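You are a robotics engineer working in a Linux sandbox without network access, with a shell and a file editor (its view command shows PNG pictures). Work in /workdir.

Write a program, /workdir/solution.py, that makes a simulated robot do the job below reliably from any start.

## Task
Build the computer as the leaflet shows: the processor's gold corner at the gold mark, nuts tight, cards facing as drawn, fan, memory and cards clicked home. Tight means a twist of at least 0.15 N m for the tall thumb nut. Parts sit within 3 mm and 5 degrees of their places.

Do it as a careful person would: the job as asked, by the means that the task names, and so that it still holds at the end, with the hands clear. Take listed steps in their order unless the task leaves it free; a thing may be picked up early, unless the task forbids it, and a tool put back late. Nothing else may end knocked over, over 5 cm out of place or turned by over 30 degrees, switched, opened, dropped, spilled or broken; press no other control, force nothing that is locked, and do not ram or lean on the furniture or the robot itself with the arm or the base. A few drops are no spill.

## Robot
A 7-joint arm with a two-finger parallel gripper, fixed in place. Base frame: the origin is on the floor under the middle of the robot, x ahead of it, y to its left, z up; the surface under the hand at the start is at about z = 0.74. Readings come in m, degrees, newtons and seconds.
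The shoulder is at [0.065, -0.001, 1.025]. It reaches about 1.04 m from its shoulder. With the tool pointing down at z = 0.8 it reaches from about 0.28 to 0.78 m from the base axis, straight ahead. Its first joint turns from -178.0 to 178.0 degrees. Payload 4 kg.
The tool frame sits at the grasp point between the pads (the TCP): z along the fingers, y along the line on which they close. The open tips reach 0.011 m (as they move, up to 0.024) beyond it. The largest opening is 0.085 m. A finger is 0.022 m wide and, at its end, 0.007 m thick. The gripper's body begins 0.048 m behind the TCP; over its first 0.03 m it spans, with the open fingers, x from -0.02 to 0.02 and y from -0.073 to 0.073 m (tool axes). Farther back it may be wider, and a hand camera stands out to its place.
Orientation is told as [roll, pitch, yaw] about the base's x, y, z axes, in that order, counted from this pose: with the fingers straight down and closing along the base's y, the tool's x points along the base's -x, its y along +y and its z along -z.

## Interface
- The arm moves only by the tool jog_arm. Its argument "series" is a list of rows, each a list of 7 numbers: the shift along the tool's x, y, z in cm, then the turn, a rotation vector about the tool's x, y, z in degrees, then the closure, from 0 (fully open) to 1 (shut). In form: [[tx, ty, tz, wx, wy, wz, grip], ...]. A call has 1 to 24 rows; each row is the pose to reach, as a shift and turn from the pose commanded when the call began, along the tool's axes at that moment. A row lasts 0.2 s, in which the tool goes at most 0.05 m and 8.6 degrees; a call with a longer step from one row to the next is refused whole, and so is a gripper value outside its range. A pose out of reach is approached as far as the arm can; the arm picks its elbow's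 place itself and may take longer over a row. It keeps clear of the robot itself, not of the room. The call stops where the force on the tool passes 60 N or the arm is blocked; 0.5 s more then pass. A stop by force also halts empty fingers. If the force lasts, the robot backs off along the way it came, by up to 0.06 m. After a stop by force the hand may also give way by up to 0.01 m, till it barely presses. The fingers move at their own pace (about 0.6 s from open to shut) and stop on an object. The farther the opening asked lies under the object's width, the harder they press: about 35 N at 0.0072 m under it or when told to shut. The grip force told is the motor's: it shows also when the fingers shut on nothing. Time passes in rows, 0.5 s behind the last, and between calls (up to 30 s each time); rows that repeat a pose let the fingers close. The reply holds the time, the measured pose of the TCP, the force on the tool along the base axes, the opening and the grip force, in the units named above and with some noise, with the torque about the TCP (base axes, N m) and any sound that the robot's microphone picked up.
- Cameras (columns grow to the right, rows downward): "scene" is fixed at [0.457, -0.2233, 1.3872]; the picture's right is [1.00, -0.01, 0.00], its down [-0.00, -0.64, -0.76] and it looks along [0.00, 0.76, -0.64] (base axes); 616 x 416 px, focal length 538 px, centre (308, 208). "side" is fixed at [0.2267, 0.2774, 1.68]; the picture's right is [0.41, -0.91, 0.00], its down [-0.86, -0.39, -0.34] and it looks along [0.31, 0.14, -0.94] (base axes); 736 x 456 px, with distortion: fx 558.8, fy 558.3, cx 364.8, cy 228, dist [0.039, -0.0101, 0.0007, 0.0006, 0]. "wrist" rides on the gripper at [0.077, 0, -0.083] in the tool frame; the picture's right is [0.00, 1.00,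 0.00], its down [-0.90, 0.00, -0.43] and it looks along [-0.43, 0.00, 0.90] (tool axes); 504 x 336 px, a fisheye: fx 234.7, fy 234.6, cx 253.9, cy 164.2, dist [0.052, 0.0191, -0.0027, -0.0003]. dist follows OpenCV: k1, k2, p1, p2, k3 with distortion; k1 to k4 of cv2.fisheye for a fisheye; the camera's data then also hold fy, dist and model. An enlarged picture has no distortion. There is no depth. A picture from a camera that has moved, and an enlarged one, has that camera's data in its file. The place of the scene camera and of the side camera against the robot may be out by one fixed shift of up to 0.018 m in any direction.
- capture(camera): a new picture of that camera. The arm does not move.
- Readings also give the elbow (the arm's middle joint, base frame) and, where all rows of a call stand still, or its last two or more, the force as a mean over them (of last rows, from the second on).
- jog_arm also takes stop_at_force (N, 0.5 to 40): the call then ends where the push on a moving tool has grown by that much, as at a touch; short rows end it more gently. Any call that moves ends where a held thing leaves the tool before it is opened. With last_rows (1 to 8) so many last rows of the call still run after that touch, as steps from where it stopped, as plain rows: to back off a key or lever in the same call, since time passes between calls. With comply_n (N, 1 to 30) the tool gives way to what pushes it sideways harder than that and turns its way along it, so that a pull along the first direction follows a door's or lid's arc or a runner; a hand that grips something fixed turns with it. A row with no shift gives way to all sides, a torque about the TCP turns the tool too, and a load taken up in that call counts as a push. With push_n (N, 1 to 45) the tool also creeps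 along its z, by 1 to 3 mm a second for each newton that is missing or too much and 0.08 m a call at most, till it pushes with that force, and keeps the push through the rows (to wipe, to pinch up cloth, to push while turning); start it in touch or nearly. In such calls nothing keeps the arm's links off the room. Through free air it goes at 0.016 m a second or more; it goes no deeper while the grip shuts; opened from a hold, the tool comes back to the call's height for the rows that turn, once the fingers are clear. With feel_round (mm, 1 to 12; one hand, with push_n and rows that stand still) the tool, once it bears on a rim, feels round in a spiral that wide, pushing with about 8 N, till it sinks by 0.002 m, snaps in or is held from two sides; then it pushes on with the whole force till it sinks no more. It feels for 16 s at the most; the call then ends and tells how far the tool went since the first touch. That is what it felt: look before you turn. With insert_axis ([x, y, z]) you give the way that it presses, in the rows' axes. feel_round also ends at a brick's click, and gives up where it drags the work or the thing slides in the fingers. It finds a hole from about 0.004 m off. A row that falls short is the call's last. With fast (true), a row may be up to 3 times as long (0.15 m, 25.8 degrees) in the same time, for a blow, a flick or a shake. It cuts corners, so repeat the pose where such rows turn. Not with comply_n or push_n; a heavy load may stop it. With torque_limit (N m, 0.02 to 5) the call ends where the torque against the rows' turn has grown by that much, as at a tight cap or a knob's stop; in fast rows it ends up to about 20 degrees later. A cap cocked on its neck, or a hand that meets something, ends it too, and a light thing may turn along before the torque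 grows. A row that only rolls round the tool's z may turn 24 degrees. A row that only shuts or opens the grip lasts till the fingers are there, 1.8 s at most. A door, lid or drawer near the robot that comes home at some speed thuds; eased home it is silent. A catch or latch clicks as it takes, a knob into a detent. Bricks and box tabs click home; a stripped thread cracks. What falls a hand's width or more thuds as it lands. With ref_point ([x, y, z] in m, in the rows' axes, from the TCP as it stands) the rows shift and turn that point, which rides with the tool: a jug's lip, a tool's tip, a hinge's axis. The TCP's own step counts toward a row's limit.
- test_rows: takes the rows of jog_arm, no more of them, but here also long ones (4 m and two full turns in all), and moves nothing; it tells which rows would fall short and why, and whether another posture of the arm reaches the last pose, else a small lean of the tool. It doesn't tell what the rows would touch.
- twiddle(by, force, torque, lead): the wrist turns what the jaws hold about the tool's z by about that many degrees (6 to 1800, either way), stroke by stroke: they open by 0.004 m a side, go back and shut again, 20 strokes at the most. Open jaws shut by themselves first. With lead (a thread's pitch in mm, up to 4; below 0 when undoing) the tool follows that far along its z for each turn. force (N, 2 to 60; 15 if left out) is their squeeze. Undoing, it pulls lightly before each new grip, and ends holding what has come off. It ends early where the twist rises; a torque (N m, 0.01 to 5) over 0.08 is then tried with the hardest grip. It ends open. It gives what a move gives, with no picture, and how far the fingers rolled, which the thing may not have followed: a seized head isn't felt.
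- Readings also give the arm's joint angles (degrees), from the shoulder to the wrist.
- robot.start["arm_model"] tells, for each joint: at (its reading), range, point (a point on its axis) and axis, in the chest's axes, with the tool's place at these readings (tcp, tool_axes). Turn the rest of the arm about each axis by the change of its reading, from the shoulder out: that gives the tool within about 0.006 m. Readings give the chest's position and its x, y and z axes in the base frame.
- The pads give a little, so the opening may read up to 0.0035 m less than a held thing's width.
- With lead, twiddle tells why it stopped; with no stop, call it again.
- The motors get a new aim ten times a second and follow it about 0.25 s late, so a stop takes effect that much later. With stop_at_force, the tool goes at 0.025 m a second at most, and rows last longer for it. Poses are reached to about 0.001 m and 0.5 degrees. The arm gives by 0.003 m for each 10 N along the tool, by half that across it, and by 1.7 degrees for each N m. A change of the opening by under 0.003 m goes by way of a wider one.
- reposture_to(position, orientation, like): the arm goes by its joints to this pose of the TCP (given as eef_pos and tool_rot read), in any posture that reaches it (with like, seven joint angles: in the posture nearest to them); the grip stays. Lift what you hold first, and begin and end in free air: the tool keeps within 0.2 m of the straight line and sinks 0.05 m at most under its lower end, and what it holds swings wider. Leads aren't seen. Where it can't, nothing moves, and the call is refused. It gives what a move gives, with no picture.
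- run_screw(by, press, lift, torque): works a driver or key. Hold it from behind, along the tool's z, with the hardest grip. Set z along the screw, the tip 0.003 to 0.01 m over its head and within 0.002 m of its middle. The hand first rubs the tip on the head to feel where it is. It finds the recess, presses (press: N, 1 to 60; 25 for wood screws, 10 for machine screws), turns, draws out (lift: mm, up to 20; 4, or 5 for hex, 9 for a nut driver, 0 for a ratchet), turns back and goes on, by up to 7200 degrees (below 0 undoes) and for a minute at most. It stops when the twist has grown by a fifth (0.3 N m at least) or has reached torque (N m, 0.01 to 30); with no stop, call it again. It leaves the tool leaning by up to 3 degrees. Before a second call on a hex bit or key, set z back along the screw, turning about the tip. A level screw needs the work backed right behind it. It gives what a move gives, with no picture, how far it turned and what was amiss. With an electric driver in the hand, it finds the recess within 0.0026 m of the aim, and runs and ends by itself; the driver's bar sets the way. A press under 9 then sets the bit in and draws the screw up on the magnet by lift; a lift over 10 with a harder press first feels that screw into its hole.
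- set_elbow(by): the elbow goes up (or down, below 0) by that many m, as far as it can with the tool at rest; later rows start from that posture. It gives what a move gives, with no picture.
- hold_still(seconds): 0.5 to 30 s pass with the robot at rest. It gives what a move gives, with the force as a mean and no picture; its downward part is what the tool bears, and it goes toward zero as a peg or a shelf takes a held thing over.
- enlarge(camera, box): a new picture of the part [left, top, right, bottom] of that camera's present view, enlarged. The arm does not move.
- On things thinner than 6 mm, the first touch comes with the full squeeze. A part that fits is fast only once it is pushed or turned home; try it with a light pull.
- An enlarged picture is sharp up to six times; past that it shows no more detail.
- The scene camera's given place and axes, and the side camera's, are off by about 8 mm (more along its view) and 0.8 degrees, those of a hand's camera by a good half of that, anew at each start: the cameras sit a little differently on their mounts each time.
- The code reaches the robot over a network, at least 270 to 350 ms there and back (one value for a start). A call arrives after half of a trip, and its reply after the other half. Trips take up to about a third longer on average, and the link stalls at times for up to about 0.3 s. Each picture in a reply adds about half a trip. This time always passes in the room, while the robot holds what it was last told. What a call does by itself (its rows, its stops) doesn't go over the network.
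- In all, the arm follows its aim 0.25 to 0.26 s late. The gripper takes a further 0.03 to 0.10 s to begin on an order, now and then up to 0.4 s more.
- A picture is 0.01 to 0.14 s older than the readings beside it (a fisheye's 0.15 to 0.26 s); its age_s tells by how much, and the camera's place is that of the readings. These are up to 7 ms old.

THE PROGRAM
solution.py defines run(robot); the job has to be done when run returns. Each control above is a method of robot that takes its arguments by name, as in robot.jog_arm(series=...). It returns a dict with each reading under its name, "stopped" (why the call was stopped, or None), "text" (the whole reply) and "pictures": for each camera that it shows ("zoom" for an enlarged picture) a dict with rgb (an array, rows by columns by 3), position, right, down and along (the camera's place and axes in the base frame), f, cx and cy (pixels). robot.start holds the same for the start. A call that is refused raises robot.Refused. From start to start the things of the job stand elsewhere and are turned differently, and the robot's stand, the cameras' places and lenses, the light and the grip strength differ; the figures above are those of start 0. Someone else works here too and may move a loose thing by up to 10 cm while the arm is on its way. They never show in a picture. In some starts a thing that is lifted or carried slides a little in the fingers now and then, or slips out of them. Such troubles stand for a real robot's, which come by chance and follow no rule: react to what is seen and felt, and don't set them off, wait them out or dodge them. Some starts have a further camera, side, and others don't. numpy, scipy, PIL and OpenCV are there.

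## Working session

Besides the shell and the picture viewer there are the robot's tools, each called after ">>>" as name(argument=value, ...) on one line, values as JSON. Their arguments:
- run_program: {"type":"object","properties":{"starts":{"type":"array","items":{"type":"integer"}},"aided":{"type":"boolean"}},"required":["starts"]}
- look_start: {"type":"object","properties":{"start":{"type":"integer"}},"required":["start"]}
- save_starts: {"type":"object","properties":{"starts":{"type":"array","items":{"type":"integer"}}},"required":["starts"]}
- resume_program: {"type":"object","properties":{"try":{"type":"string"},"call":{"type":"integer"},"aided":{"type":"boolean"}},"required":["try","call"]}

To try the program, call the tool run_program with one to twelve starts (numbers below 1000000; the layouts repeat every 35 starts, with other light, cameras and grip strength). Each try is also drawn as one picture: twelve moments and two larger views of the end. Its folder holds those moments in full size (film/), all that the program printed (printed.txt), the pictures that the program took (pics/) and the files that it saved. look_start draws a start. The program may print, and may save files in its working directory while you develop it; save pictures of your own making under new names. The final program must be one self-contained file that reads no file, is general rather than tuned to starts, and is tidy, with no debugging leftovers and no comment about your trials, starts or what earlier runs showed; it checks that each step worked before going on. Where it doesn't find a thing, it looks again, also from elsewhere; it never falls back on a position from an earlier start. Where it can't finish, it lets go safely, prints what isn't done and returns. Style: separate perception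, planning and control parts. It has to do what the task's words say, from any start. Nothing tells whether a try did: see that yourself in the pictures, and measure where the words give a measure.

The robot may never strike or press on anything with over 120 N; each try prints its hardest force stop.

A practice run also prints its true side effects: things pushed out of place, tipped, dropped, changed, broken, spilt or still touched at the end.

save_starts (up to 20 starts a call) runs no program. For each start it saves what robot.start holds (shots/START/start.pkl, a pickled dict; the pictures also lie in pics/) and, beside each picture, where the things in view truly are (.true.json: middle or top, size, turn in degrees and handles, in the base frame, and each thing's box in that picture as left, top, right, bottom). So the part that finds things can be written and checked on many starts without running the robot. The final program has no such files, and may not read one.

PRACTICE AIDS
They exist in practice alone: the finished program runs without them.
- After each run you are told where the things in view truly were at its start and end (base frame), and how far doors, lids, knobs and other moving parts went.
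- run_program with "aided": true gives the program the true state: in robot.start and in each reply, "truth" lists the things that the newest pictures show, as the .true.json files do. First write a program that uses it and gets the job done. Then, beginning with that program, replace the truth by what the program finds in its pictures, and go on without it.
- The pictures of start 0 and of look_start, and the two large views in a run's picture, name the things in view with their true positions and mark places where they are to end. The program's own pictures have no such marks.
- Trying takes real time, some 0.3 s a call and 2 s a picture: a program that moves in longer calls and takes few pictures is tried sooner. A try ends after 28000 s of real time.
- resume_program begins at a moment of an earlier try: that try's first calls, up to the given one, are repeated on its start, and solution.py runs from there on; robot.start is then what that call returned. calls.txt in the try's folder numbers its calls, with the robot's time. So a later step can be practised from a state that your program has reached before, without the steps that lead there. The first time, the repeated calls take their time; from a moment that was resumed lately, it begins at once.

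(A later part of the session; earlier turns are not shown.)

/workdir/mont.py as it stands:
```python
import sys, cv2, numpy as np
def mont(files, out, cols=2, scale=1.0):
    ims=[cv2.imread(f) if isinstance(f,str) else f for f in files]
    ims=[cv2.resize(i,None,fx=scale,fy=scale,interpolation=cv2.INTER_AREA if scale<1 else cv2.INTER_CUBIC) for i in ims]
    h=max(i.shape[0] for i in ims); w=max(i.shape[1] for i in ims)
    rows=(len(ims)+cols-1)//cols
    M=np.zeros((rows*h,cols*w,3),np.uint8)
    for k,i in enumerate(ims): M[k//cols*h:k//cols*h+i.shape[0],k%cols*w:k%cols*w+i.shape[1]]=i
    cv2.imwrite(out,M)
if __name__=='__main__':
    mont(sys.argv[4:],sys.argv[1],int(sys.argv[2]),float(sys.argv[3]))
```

View /workdir/v/a.png

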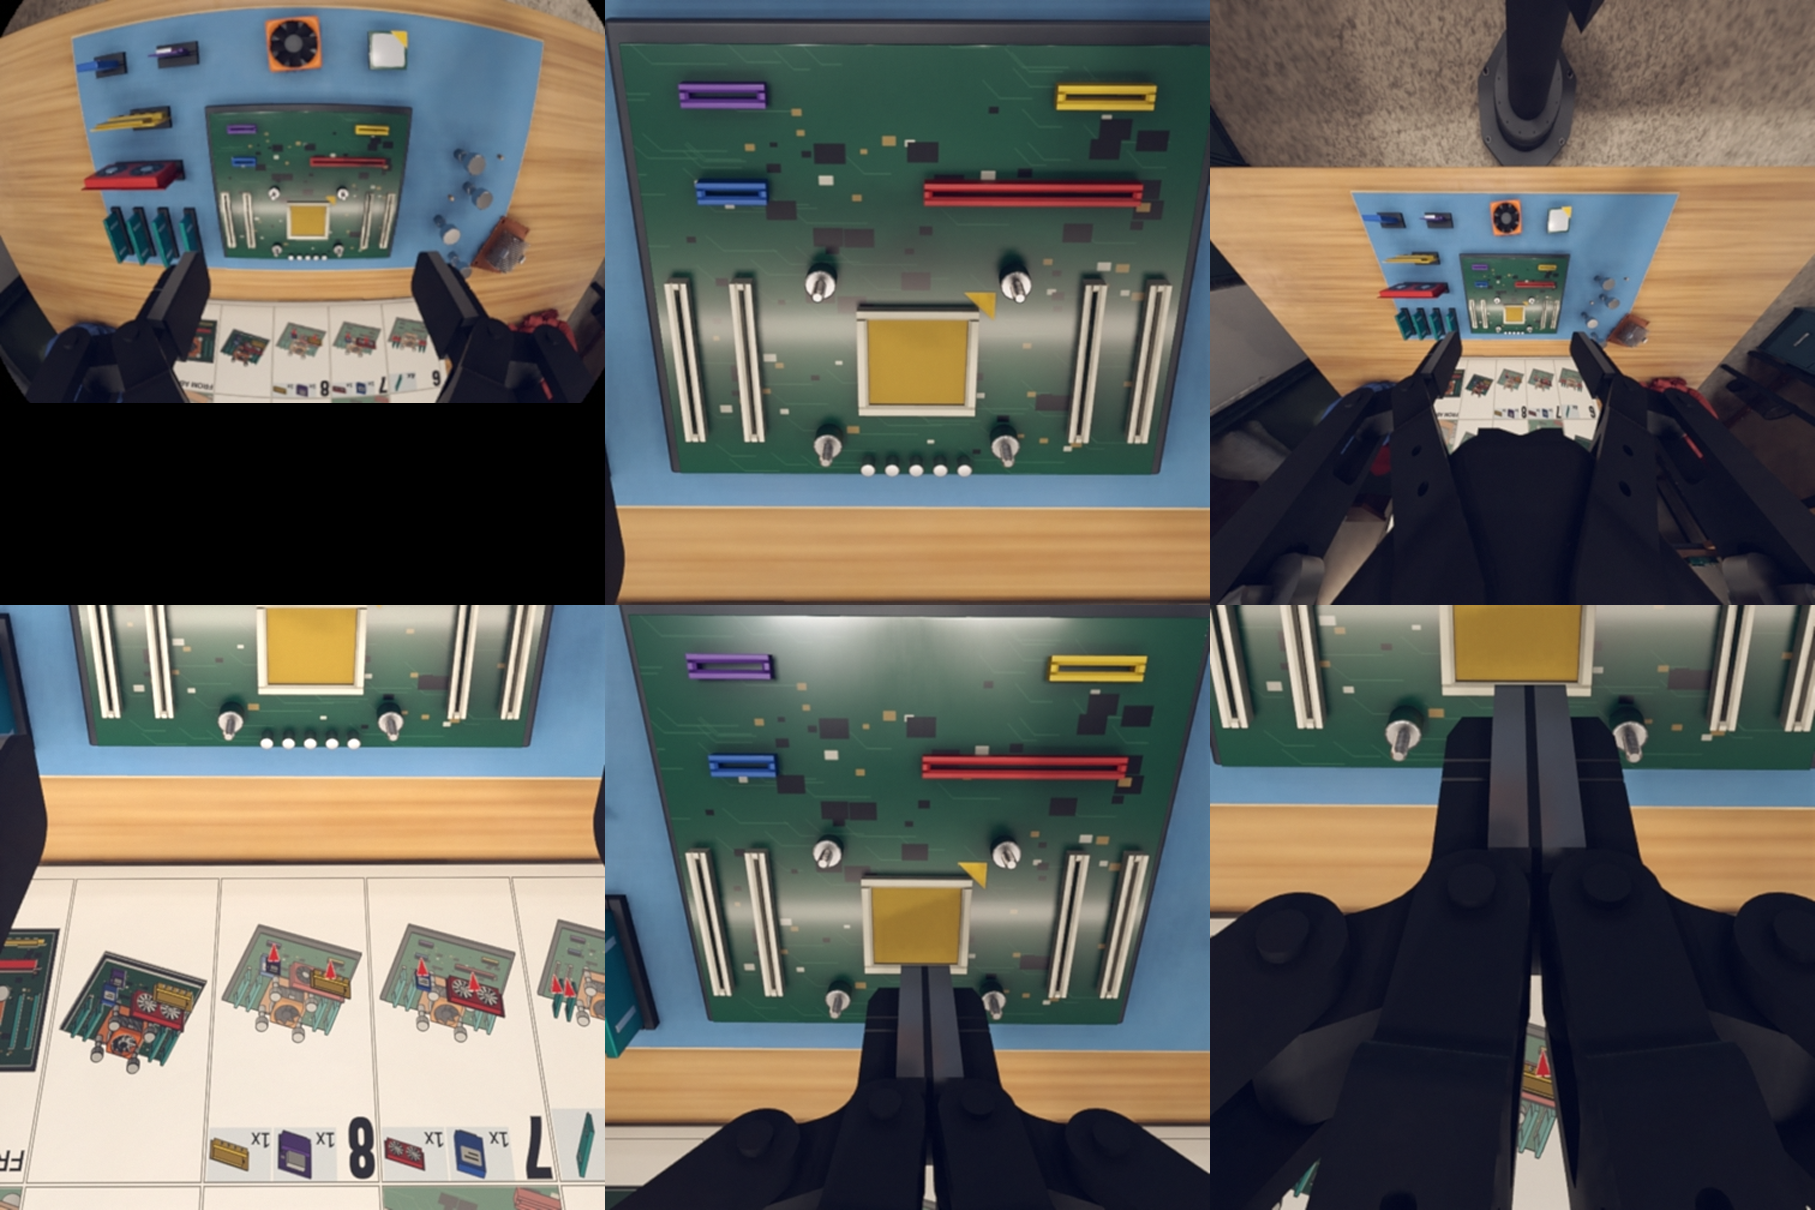

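View /workdir/runs/004_start0/film.png

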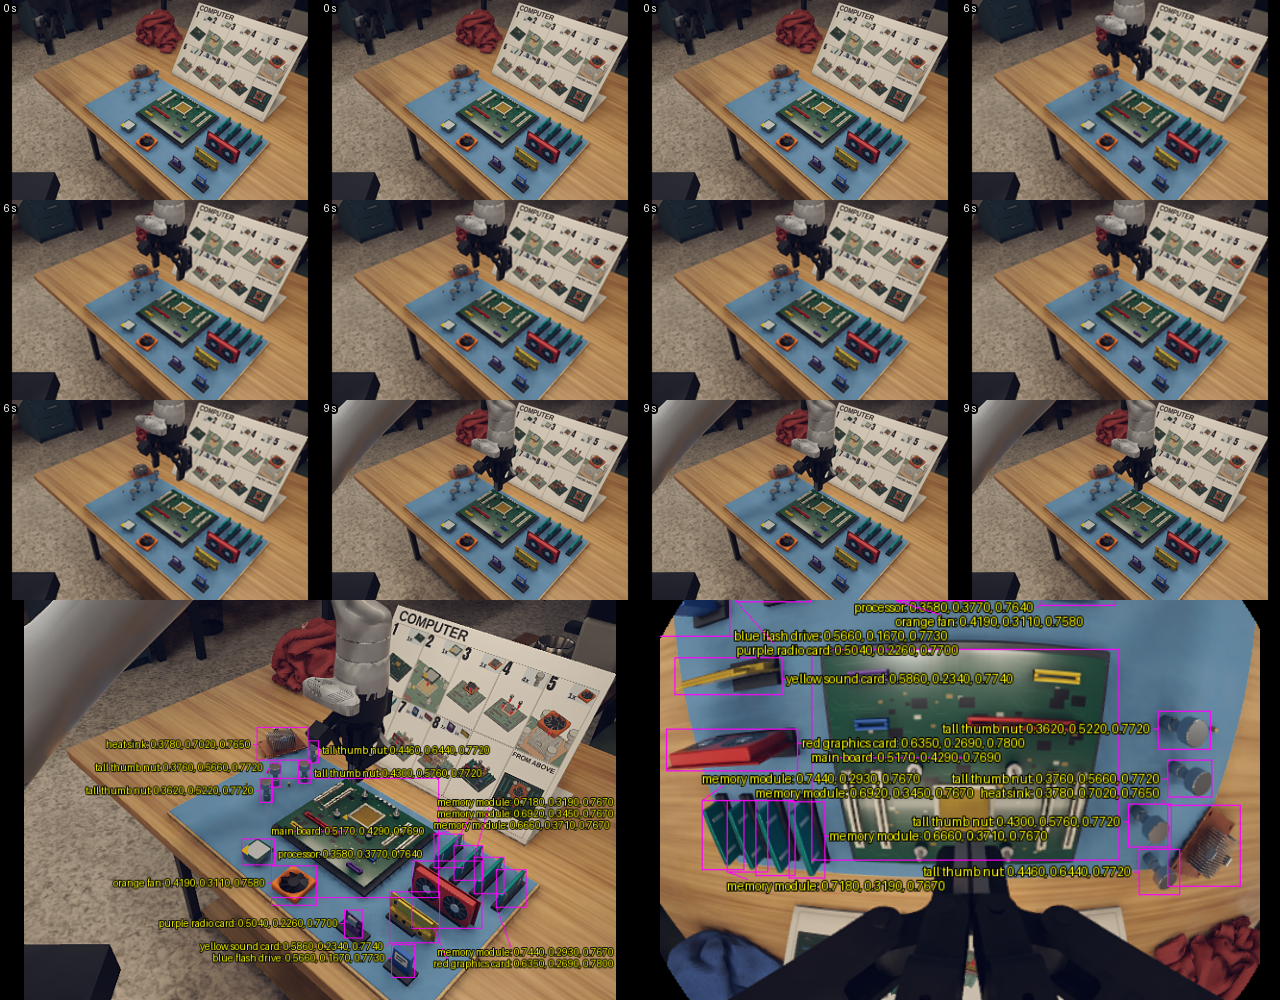

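```bash
cd /workdir; mkdir -p dev; cat > dev/ex.py <<'E'
import numpy as np, pickle, time, os, sys, cv2
from scipy.spatial.transform import Rotation as Rot
R0=np.diag([-1.,1,-1])
def pose(r): return np.array(r['eef_pos']), Rot.from_euler('xyz',r['tool_rot'],degrees=True).as_matrix()@R0
def rz(a): return Rot.from_euler('z',a,degrees=True).as_matrix()
def ry(a): return Rot.from_euler('y',a,degrees=True).as_matrix()
def rx(a): return Rot.from_euler('x',a,degrees=True).as_matrix()
def down(yaw): return rz(yaw)@R0
CAMP=np.array([0.077,0,-0.083]); CAMR=np.array([[0,1,0],[-0.9028,0,-0.43],[-0.43,0,0.9028]]).T
def fish(pc):
    r=np.hypot(pc[...,0],pc[...,1]); th=np.arctan2(r,pc[...,2]); d=th*(1+.052*th**2+.0191*th**4-.0027*th**6-.0003*th**8)
    return np.stack([253.9+234.7*d*pc[...,0]/(r+1e-12),164.2+234.6*d*pc[...,1]/(r+1e-12)],-1)
class Arm:
    def __init__(s,robot):
        s.robot=robot; s.upd(robot.start); s.g=0 if s.r['opening']>0.08 else 1; s.shots=[]; s.v=True
    def upd(s,r):
        s.r=r; s.p,s.R=pose(r); s.q=r['joint angles']; return r
    def rows(s,rows,**kw):
        r=s.upd(s.robot.jog_arm(series=[[float(x) for x in r] for r in rows],**kw)); s.g=rows[-1][6]; return r
    def say(s,tag=''):
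        r=s.r
        extra=[l for l in r['text'].split('\n') if l.split(':')[0] not in ('time_s','eef_pos','tool_rot','force','ft_torque','opening','gripper_force','joint angles','elbow','chest position','chest axes','truth') and not l.startswith('joints allow')]
        print(tag,'t',r['time_s'],np.round(s.loc(s.p)*1000,1) if hasattr(s,'c') else s.p,r['tool_rot'],'F',np.round(s.Rb.T@r['force'],1),'T',np.round(s.Rb.T@r['ft_torque'],2),'op',r['opening'],r['gripper_force'],extra)
    def turn(s,dyaw):
        while abs(dyaw)>1:
            d=np.clip(dyaw,-400,400); n=int(abs(d)/22)+1
            s.rows([[0,0,0,0,0,-d*k/n,s.g] for k in range(1,n+1)]); dyaw-=d
    def go(s,p,R,g=None,step=0.04,hold=0,**kw):
        if g is not None: s.g=g
        w=Rot.from_matrix(s.R.T@R).as_rotvec(degrees=True)
        if abs(w[2])>30:
            dy=-w[2]; q7=s.q[6]+dy
            daz=np.degrees(np.arctan2(p[1],p[0])-np.arctan2(s.p[1],s.p[0]))
            if q7-daz>180: dy-=360
            if q7-daz<-180: dy+=360
            s.turn(dy); w=Rot.from_matrix(s.R.T@R).as_rotvec(degrees=True)
        d=s.R.T@(np.array(p)-s.p)
        n=min(24-hold,int(max(np.linalg.norm(d)/step,np.linalg.norm(w)/8,0))+1)
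        rows=[list(d*100*k/n)+list(w*k/n)+[s.g] for k in range(1,n+1)]
        return s.rows(rows+[rows[-1]]*hold,**kw)
    def fine(s,p,R,tol=0.00025,**kw):
        out=[]
        for i in range(5):
            s.go(p,R,**kw)
            e=s.p-p; w=Rot.from_matrix(R.T@s.R).as_rotvec(degrees=True); out.append((np.round(e*1000,1).tolist(),np.round(w,2).tolist()))
            if np.linalg.norm(e)<tol and np.linalg.norm(w)<.2: break
        if s.v: print('  fine',out)
    def frame(s,c,yaw): s.c=np.array(c); s.yaw=yaw; s.Rb=rz(yaw)
    def W(s,x,y,z): return s.c+s.Rb@np.array([x,y,z])/1000
    def loc(s,p): return s.Rb.T@(p-s.c)
    def O(s,phi,tilt=0,roll=0): return down(s.yaw+phi)@ry(tilt)@rx(roll)
    def zoom(s,target,radius,tag=''):
        C=s.p+s.R@CAMP; Rc=s.R@CAMR
        pc=Rc.T@(target-C); u=fish(pc); rad=max(30,234.7*np.arctan(radius/np.linalg.norm(pc)))
        box=[int(np.clip(u[0]-rad,0,480)),int(np.clip(u[1]-rad,0,310)),int(np.clip(u[0]+rad,20,504)),int(np.clip(u[1]+rad,20,336))]
        r=s.robot.enlarge(camera='wrist',box=box); pic=r['pictures']['zoom']
        pic=dict(pic,tag=tag,p=s.p,R=s.R,opening=s.r['opening'],truth=r.get('truth'),box=box); s.shots.append(pic); return pic
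    def ext(s,cam,target,radius,tag=''):
        c=s.robot.start['pictures'][cam] if cam in s.robot.start.get('pictures',{}) else s.robot.capture(camera=cam)['pictures'][cam]
        pc=np.array([c['right'],c['down'],c['along']])@(target-c['position']); u=pc[:2]/pc[2]*c['f']+[c['cx'],c['cy']]; rad=c['f']*radius/pc[2]
        h,w=c['rgb'].shape[:2]
        box=[int(max(0,u[0]-rad*1.4)),int(max(0,u[1]-rad)),int(min(w,u[0]+rad*1.4)),int(min(h,u[1]+rad))]
        pic=s.robot.enlarge(camera=cam,box=box)['pictures']['zoom']; s.shots.append(dict(pic,tag=tag,cam=cam)); return pic
    def view(s,target,dist,R,radius,tag='',off=-12):
        d=R@CAMR@np.array([0,np.sin(np.radians(off)),np.cos(np.radians(off))])
        s.go(target-d*dist-R@CAMP,R,hold=2); return s.zoom(target,radius,tag)
    def save(s): pickle.dump(s.shots,open('shots.pkl','wb'))
E
cat > solution.py <<'E'
import sys; sys.path.insert(0,'/workdir/dev')
from ex import *
def run(robot):
    a=Arm(robot)
    T=robot.start['truth']
    b=[t for t in T if t['name']=='main board'][0]
    a.frame([b['centre'][0],b['centre'][1],b['foot_top_z'][0]],b['yaw'])
    a.go(a.W(0,-80,260),a.O(0))
    for phi in (50,0,-45,-90,-135,-180,-225):
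        a.go(a.W(0,-60,230),a.O(phi))
        for tilt in (0,20):
            if phi in(-45,-135) and tilt==20: continue
            a.view(a.W(0,0,12),0.27,a.O(phi,tilt),0.115,f'board{phi},{tilt}'); a.say(); print(a.q)
    a.go(a.W(0,-60,230),a.O(-180))
    for phi in (-180,-90,0):
        a.go(a.W(0,-60,200),a.O(phi))
        for nm,(x,y) in dict(sock=(0,38),memL=(-75,40),memR=(75,40),red=(-40,-30),yel=(-60,-60),blue=(65,-45)).items():
            a.view(a.W(x,y,15),0.19,a.O(phi),0.052 if nm not in('yel','blue') else .035,f'{nm}{phi}')
        a.go(a.W(0,-60,200),a.O(phi))
        for t in T:
            if t['name']=='main board' or (t['name'][:3] in('mem','tal') and t is not [u for u in T if u['name']==t['name']][0]): continue
            a.view(np.array(t['centre']),0.21,a.O(phi),max(t['size'])*.72,f"{t['name']}{phi}")
    a.save()
E
```

```text
(no output)
```

>>> run_program(starts=[0], aided=true)

```text
start 0: the program ran to its end; ended at 192 s after 140 calls; force stops 0; side effects: none; picture: runs/005_start0/film.png
truly, at the start (base frame, m): main board middle [0.517, 0.429, 0.769], turned -45.0 degrees; processor middle [0.358, 0.377, 0.764], turned -41.0 degrees; heat sink middle [0.378, 0.702, 0.765], turned -157.0 degrees; tall thumb nut middle [0.376, 0.566, 0.772], turned 18.0 degrees; tall thumb nut middle [0.362, 0.522, 0.772], turned -45.0 degrees; tall thumb nut middle [0.446, 0.644, 0.772], turned 76.0 degrees; tall thumb nut middle [0.43, 0.576, 0.772], turned 142.0 degrees; orange fan middle [0.419, 0.311, 0.758], turned -40.0 degrees; memory module middle [0.666, 0.371, 0.767], turned -45.0 degrees; memory module middle [0.692, 0.345, 0.767], turned -45.0 degrees; memory module middle [0.718, 0.319, 0.767], turned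 -45.0 degrees; memory module middle [0.744, 0.293, 0.767], turned -45.0 degrees; red graphics card middle [0.635, 0.269, 0.78], turned -45.0 degrees; blue flash drive middle [0.566, 0.167, 0.773], turned -45.0 degrees; yellow sound card middle [0.586, 0.234, 0.774], turned -45.0 degrees; purple radio card middle [0.504, 0.226, 0.77], turned -45.0 degrees
truly, at the end (base frame, m): main board middle [0.517, 0.429, 0.769], turned -45.0 degrees; processor middle [0.358, 0.377, 0.764], turned -41.0 degrees; heat sink middle [0.378, 0.702, 0.765], turned -157.0 degrees; tall thumb nut middle [0.376, 0.566, 0.772], turned 18.0 degrees; tall thumb nut middle [0.362, 0.522, 0.772], turned -45.0 degrees; tall thumb nut middle [0.446, 0.644, 0.772], turned 76.0 degrees; tall thumb nut middle [0.43, 0.576, 0.772], turned 142.0 degrees; orange fan middle [0.419, 0.311, 0.758], turned -40.0 degrees; memory module middle [0.666, 0.371, 0.767], turned -45.0 degrees; memory module middle [0.692, 0.345, 0.767], turned -45.0 degrees; memory module middle [0.718, 0.319, 0.767], turned -45.0 degrees; memory module middle [0.744, 0.293, 0.767], turned -45.0 degrees; red graphics card middle [0.635, 0.269, 0.78], turned -45.0 degrees; blue flash drive middle [0.566, 0.167, 0.773], turned -45.0 degrees; yellow sound card middle [0.586, 0.234, 0.774], turned -45.0 degrees; purple radio card middle [0.504, 0.226, 0.77], turned -45.0 degrees
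 t 9.7 [  9.3  11.2 190.3] [-0.1, 0.1, 4.9] F [ 0.3 -0.3  0.6] T [0.   0.   0.02] op 0.0853 0.1 ['mean force: [0.14, 0.41, 0.3]']
[39.7, 51.4, -7.4, 45.8, 5.8, 83.2, 139.9]
 t 11.9 [ 28.4  32.2 183.4] [0.3, 9.2, 5.0] F [-0.6 -0.5 -0.3] T [0.   0.   0.02] op 0.0853 0.0 ['out of reach, approached as far as the arm can: row 2 (row 2: the arm is stretched; short by 0.013 m and 4.0 degrees)']
[37.7, 69.2, -8.6, 9.2, 2.5, 109.1, 144.4]
 t 18.1 [ 13.3  -0.6 188.5] [-0.3, 0.1, -44.9] F [ 0.7 -1.6 -0.9] T [ 0.01  0.01 -0.01] op 0.0853 0.1 ['mean force: [0.22, 0.31, -0.05]']
[51.1, 49.9, 24.3, 50.9, -18.6, 82.5, 102.8]
 t 20.4 [ 75.2   4.  177.1] [0.1, 20.0, -45.0] F [1.1 1.1 1.5] T [-0.    0.06 -0.02] op 0.0853 0.1 ['mean force: [0.32, -0.09, 0.19]']
[32.5, 56.3, 16.7, 41.7, -32.3, 91.6, 114.5]
 t 25.6 [  9.9  -7.6 191.4] [0.1, -0.2, -89.8] F [1.1 0.8 0.5] T [-0.01 -0.   -0.01] op 0.0853 0.1 ['mean force: [0.45, 0.16, 0.38]']
[55.6, 49.6, 33.7, 53.8, -25.0, 82.6, 61.4]
 t 31.3 [ -1.3 -13.7 190. ] [-0.1, 0.0, -134.8] F [ 0.4 -0.4 -0.4] T [-0.02  0.02 -0.01] op 0.0853 0.0 ['mean force: [0.54, 0.21, -0.53]']
[65.9, 55.3, 61.5, 56.7, -46.3, 89.2, 26.6]
 t 33.7 [  0.4 -75.7 177.3] [0.1, 19.8, -134.9] F [-0.2 -0.8  0.9] T [ 0.   -0.01  0.  ] op 0.0853 0.0 ['mean force: [0.15, -0.34, -0.44]']
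[83.3, 40.3, 67.3, 100.0, -55.9, 53.6, 48.5]
 t 39.0 [ -8.8 -10.3 193.4] [-0.3, -0.2, 179.9] F [0.5 0.4 0.2] T [-0.03 -0.01  0.01] op 0.0853 0.1 ['mean force: [0.54, 0.37, -0.22]']
[68.8, 60.7, 76.3, 55.5, -58.7, 96.3, -15.3]
 t 44.3 [-16.1   0.6 189.7] [0.2, 0.1, 135.2] F [-0.4 -0.5  0. ] T [ 0.01  0.03 -0.01] op 0.0853 0.0 ['mean force: [0.48, 0.67, -0.18]']
[68.6, 64.2, 82.1, 51.9, -64.7, 100.0, -61.1]
 t 46.6 [-75.8   0.4 178.5] [-0.4, 19.7, 134.8] F [-0.3 -0.  -0.6] T [-0.01 -0.01  0.01] op 0.0853 0.1 ['mean force: [-0.23, 0.54, 0.45]']
[82.1, 71.0, 91.1, 49.0, -56.8, 97.5, -72.9]
 t 52.2 [ -9.5  11.1 192.8] [-0.1, 0.4, 89.9] F [ 0.1  0.4 -0.1] T [-0.02  0.04 -0.02] op 0.0853 0.1 ['mean force: [0.23, 0.44, -0.3]']
[66.5, 65.6, 84.3, 47.6, -67.7, 102.2, -107.7]
 t 54.4 [-31.   33.7 183. ] [-0.2, 11.1, 89.8] F [0.4 0.3 0.4] T [-0.03  0.03 -0.02] op 0.0853 0.2 ['out of reach, approached as far as the arm can: row 2 (row 2: joint 4, 6 at its end (1 is at the shoulder); short by 0.008 m and 3.0 degrees)']
[51.2, 72.0, 82.2, 2.3, -73.3, 115.7, -136.0]
```

```bash
cd /workdir; d=$(ls -d runs/* | tail -1); cat $d/printed.txt | cut -c1-200
```

```text
 t 9.7 [  9.3  11.2 190.3] [-0.1, 0.1, 4.9] F [ 0.3 -0.3  0.6] T [0.   0.   0.02] op 0.0853 0.1 ['mean force: [0.14, 0.41, 0.3]']
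[39.7, 51.4, -7.4, 45.8, 5.8, 83.2, 139.9]
 t 11.9 [ 28.4  32.2 183.4] [0.3, 9.2, 5.0] F [-0.6 -0.5 -0.3] T [0.   0.   0.02] op 0.0853 0.0 ['out of reach, approached as far as the arm can: row 2 (row 2: the arm is stretched; short by 0.013 m a
[37.7, 69.2, -8.6, 9.2, 2.5, 109.1, 144.4]
 t 18.1 [ 13.3  -0.6 188.5] [-0.3, 0.1, -44.9] F [ 0.7 -1.6 -0.9] T [ 0.01  0.01 -0.01] op 0.0853 0.1 ['mean force: [0.22, 0.31, -0.05]']
[51.1, 49.9, 24.3, 50.9, -18.6, 82.5, 102.8]
 t 20.4 [ 75.2   4.  177.1] [0.1, 20.0, -45.0] F [1.1 1.1 1.5] T [-0.    0.06 -0.02] op 0.0853 0.1 ['mean force: [0.32, -0.09, 0.19]']
[32.5, 56.3, 16.7, 41.7, -32.3, 91.6, 114.5]
 t 25.6 [  9.9  -7.6 191.4] [0.1, -0.2, -89.8] F [1.1 0.8 0.5] T [-0.01 -0.   -0.01] op 0.0853 0.1 ['mean force: [0.45, 0.16, 0.38]']
[55.6, 49.6, 33.7, 53.8, -25.0, 82.6, 61.4]
 t 31.3 [ -1.3 -13.7 190. ] [-0.1, 0.0, -134.8] F [ 0.4 -0.4 -0.4] T [-0.02  0.02 -0.01] op 0.0853 0.0 ['mean force: [0.54, 0.21, -0.53]']
[65.9, 55.3, 61.5, 56.7, -46.3, 89.2, 26.6]
 t 33.7 [  0.4 -75.7 177.3] [0.1, 19.8, -134.9] F [-0.2 -0.8  0.9] T [ 0.   -0.01  0.  ] op 0.0853 0.0 ['mean force: [0.15, -0.34, -0.44]']
[83.3, 40.3, 67.3, 100.0, -55.9, 53.6, 48.5]
 t 39.0 [ -8.8 -10.3 193.4] [-0.3, -0.2, 179.9] F [0.5 0.4 0.2] T [-0.03 -0.01  0.01] op 0.0853 0.1 ['mean force: [0.54, 0.37, -0.22]']
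[68.8, 60.7, 76.3, 55.5, -58.7, 96.3, -15.3]
 t 44.3 [-16.1   0.6 189.7] [0.2, 0.1, 135.2] F [-0.4 -0.5  0. ] T [ 0.01  0.03 -0.01] op 0.0853 0.0 ['mean force: [0.48, 0.67, -0.18]']
[68.6, 64.2, 82.1, 51.9, -64.7, 100.0, -61.1]
 t 46.6 [-75.8   0.4 178.5] [-0.4, 19.7, 134.8] F [-0.3 -0.  -0.6] T [-0.01 -0.01  0.01] op 0.0853 0.1 ['mean force: [-0.23, 0.54, 0.45]']
[82.1, 71.0, 91.1, 49.0, -56.8, 97.5, -72.9]
 t 52.2 [ -9.5  11.1 192.8] [-0.1, 0.4, 89.9] F [ 0.1  0.4 -0.1] T [-0.02  0.04 -0.02] op 0.0853 0.1 ['mean force: [0.23, 0.44, -0.3]']
[66.5, 65.6, 84.3, 47.6, -67.7, 102.2, -107.7]
 t 54.4 [-31.   33.7 183. ] [-0.2, 11.1, 89.8] F [0.4 0.3 0.4] T [-0.03  0.03 -0.02] op 0.0853 0.2 ['out of reach, approached as far as the arm can: row 2 (row 2: joint 4, 6 at its end (1 is at the sh
[51.2, 72.0, 82.2, 2.3, -73.3, 115.7, -136.0]
```

```bash
cd /workdir; cat > dev/show.py <<'E'
import sys,pickle,cv2,re
sys.path.insert(0,'/workdir')
from mont import mont
S=pickle.load(open(sys.argv[1]+'/shots.pkl','rb'))
pat=sys.argv[2]; cols=int(sys.argv[3]); sc=float(sys.argv[4]) if len(sys.argv)>4 else 1
ims=[]
for i,s in enumerate(S):
    if re.search(pat,s['tag']):
        im=s['rgb'][...,::-1].copy(); cv2.putText(im,f"{i} {s['tag']}",(4,16),0,0.55,(255,255,255),3);cv2.putText(im,f"{i} {s['tag']}",(4,16),0,0.55,(0,0,200),1); ims.append(im)
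mont(ims,'/workdir/v/a.png',cols,sc); print(len(ims))
E
python3 dev/show.py runs/005_start0 '^(sock|memL|red-|red0|yel-|yel0|blue-|blue0)' 5 0.78; cp v/a.png v/b.png; python3 dev/show.py runs/005_start0 '(card|drive|module)' 5 0.78; cp v/a.png v/c.png;  python3 dev/show.py runs/005_start0 '(proc|sink|nut|fan)' 4 0.9
```

```text
15
15
12
```

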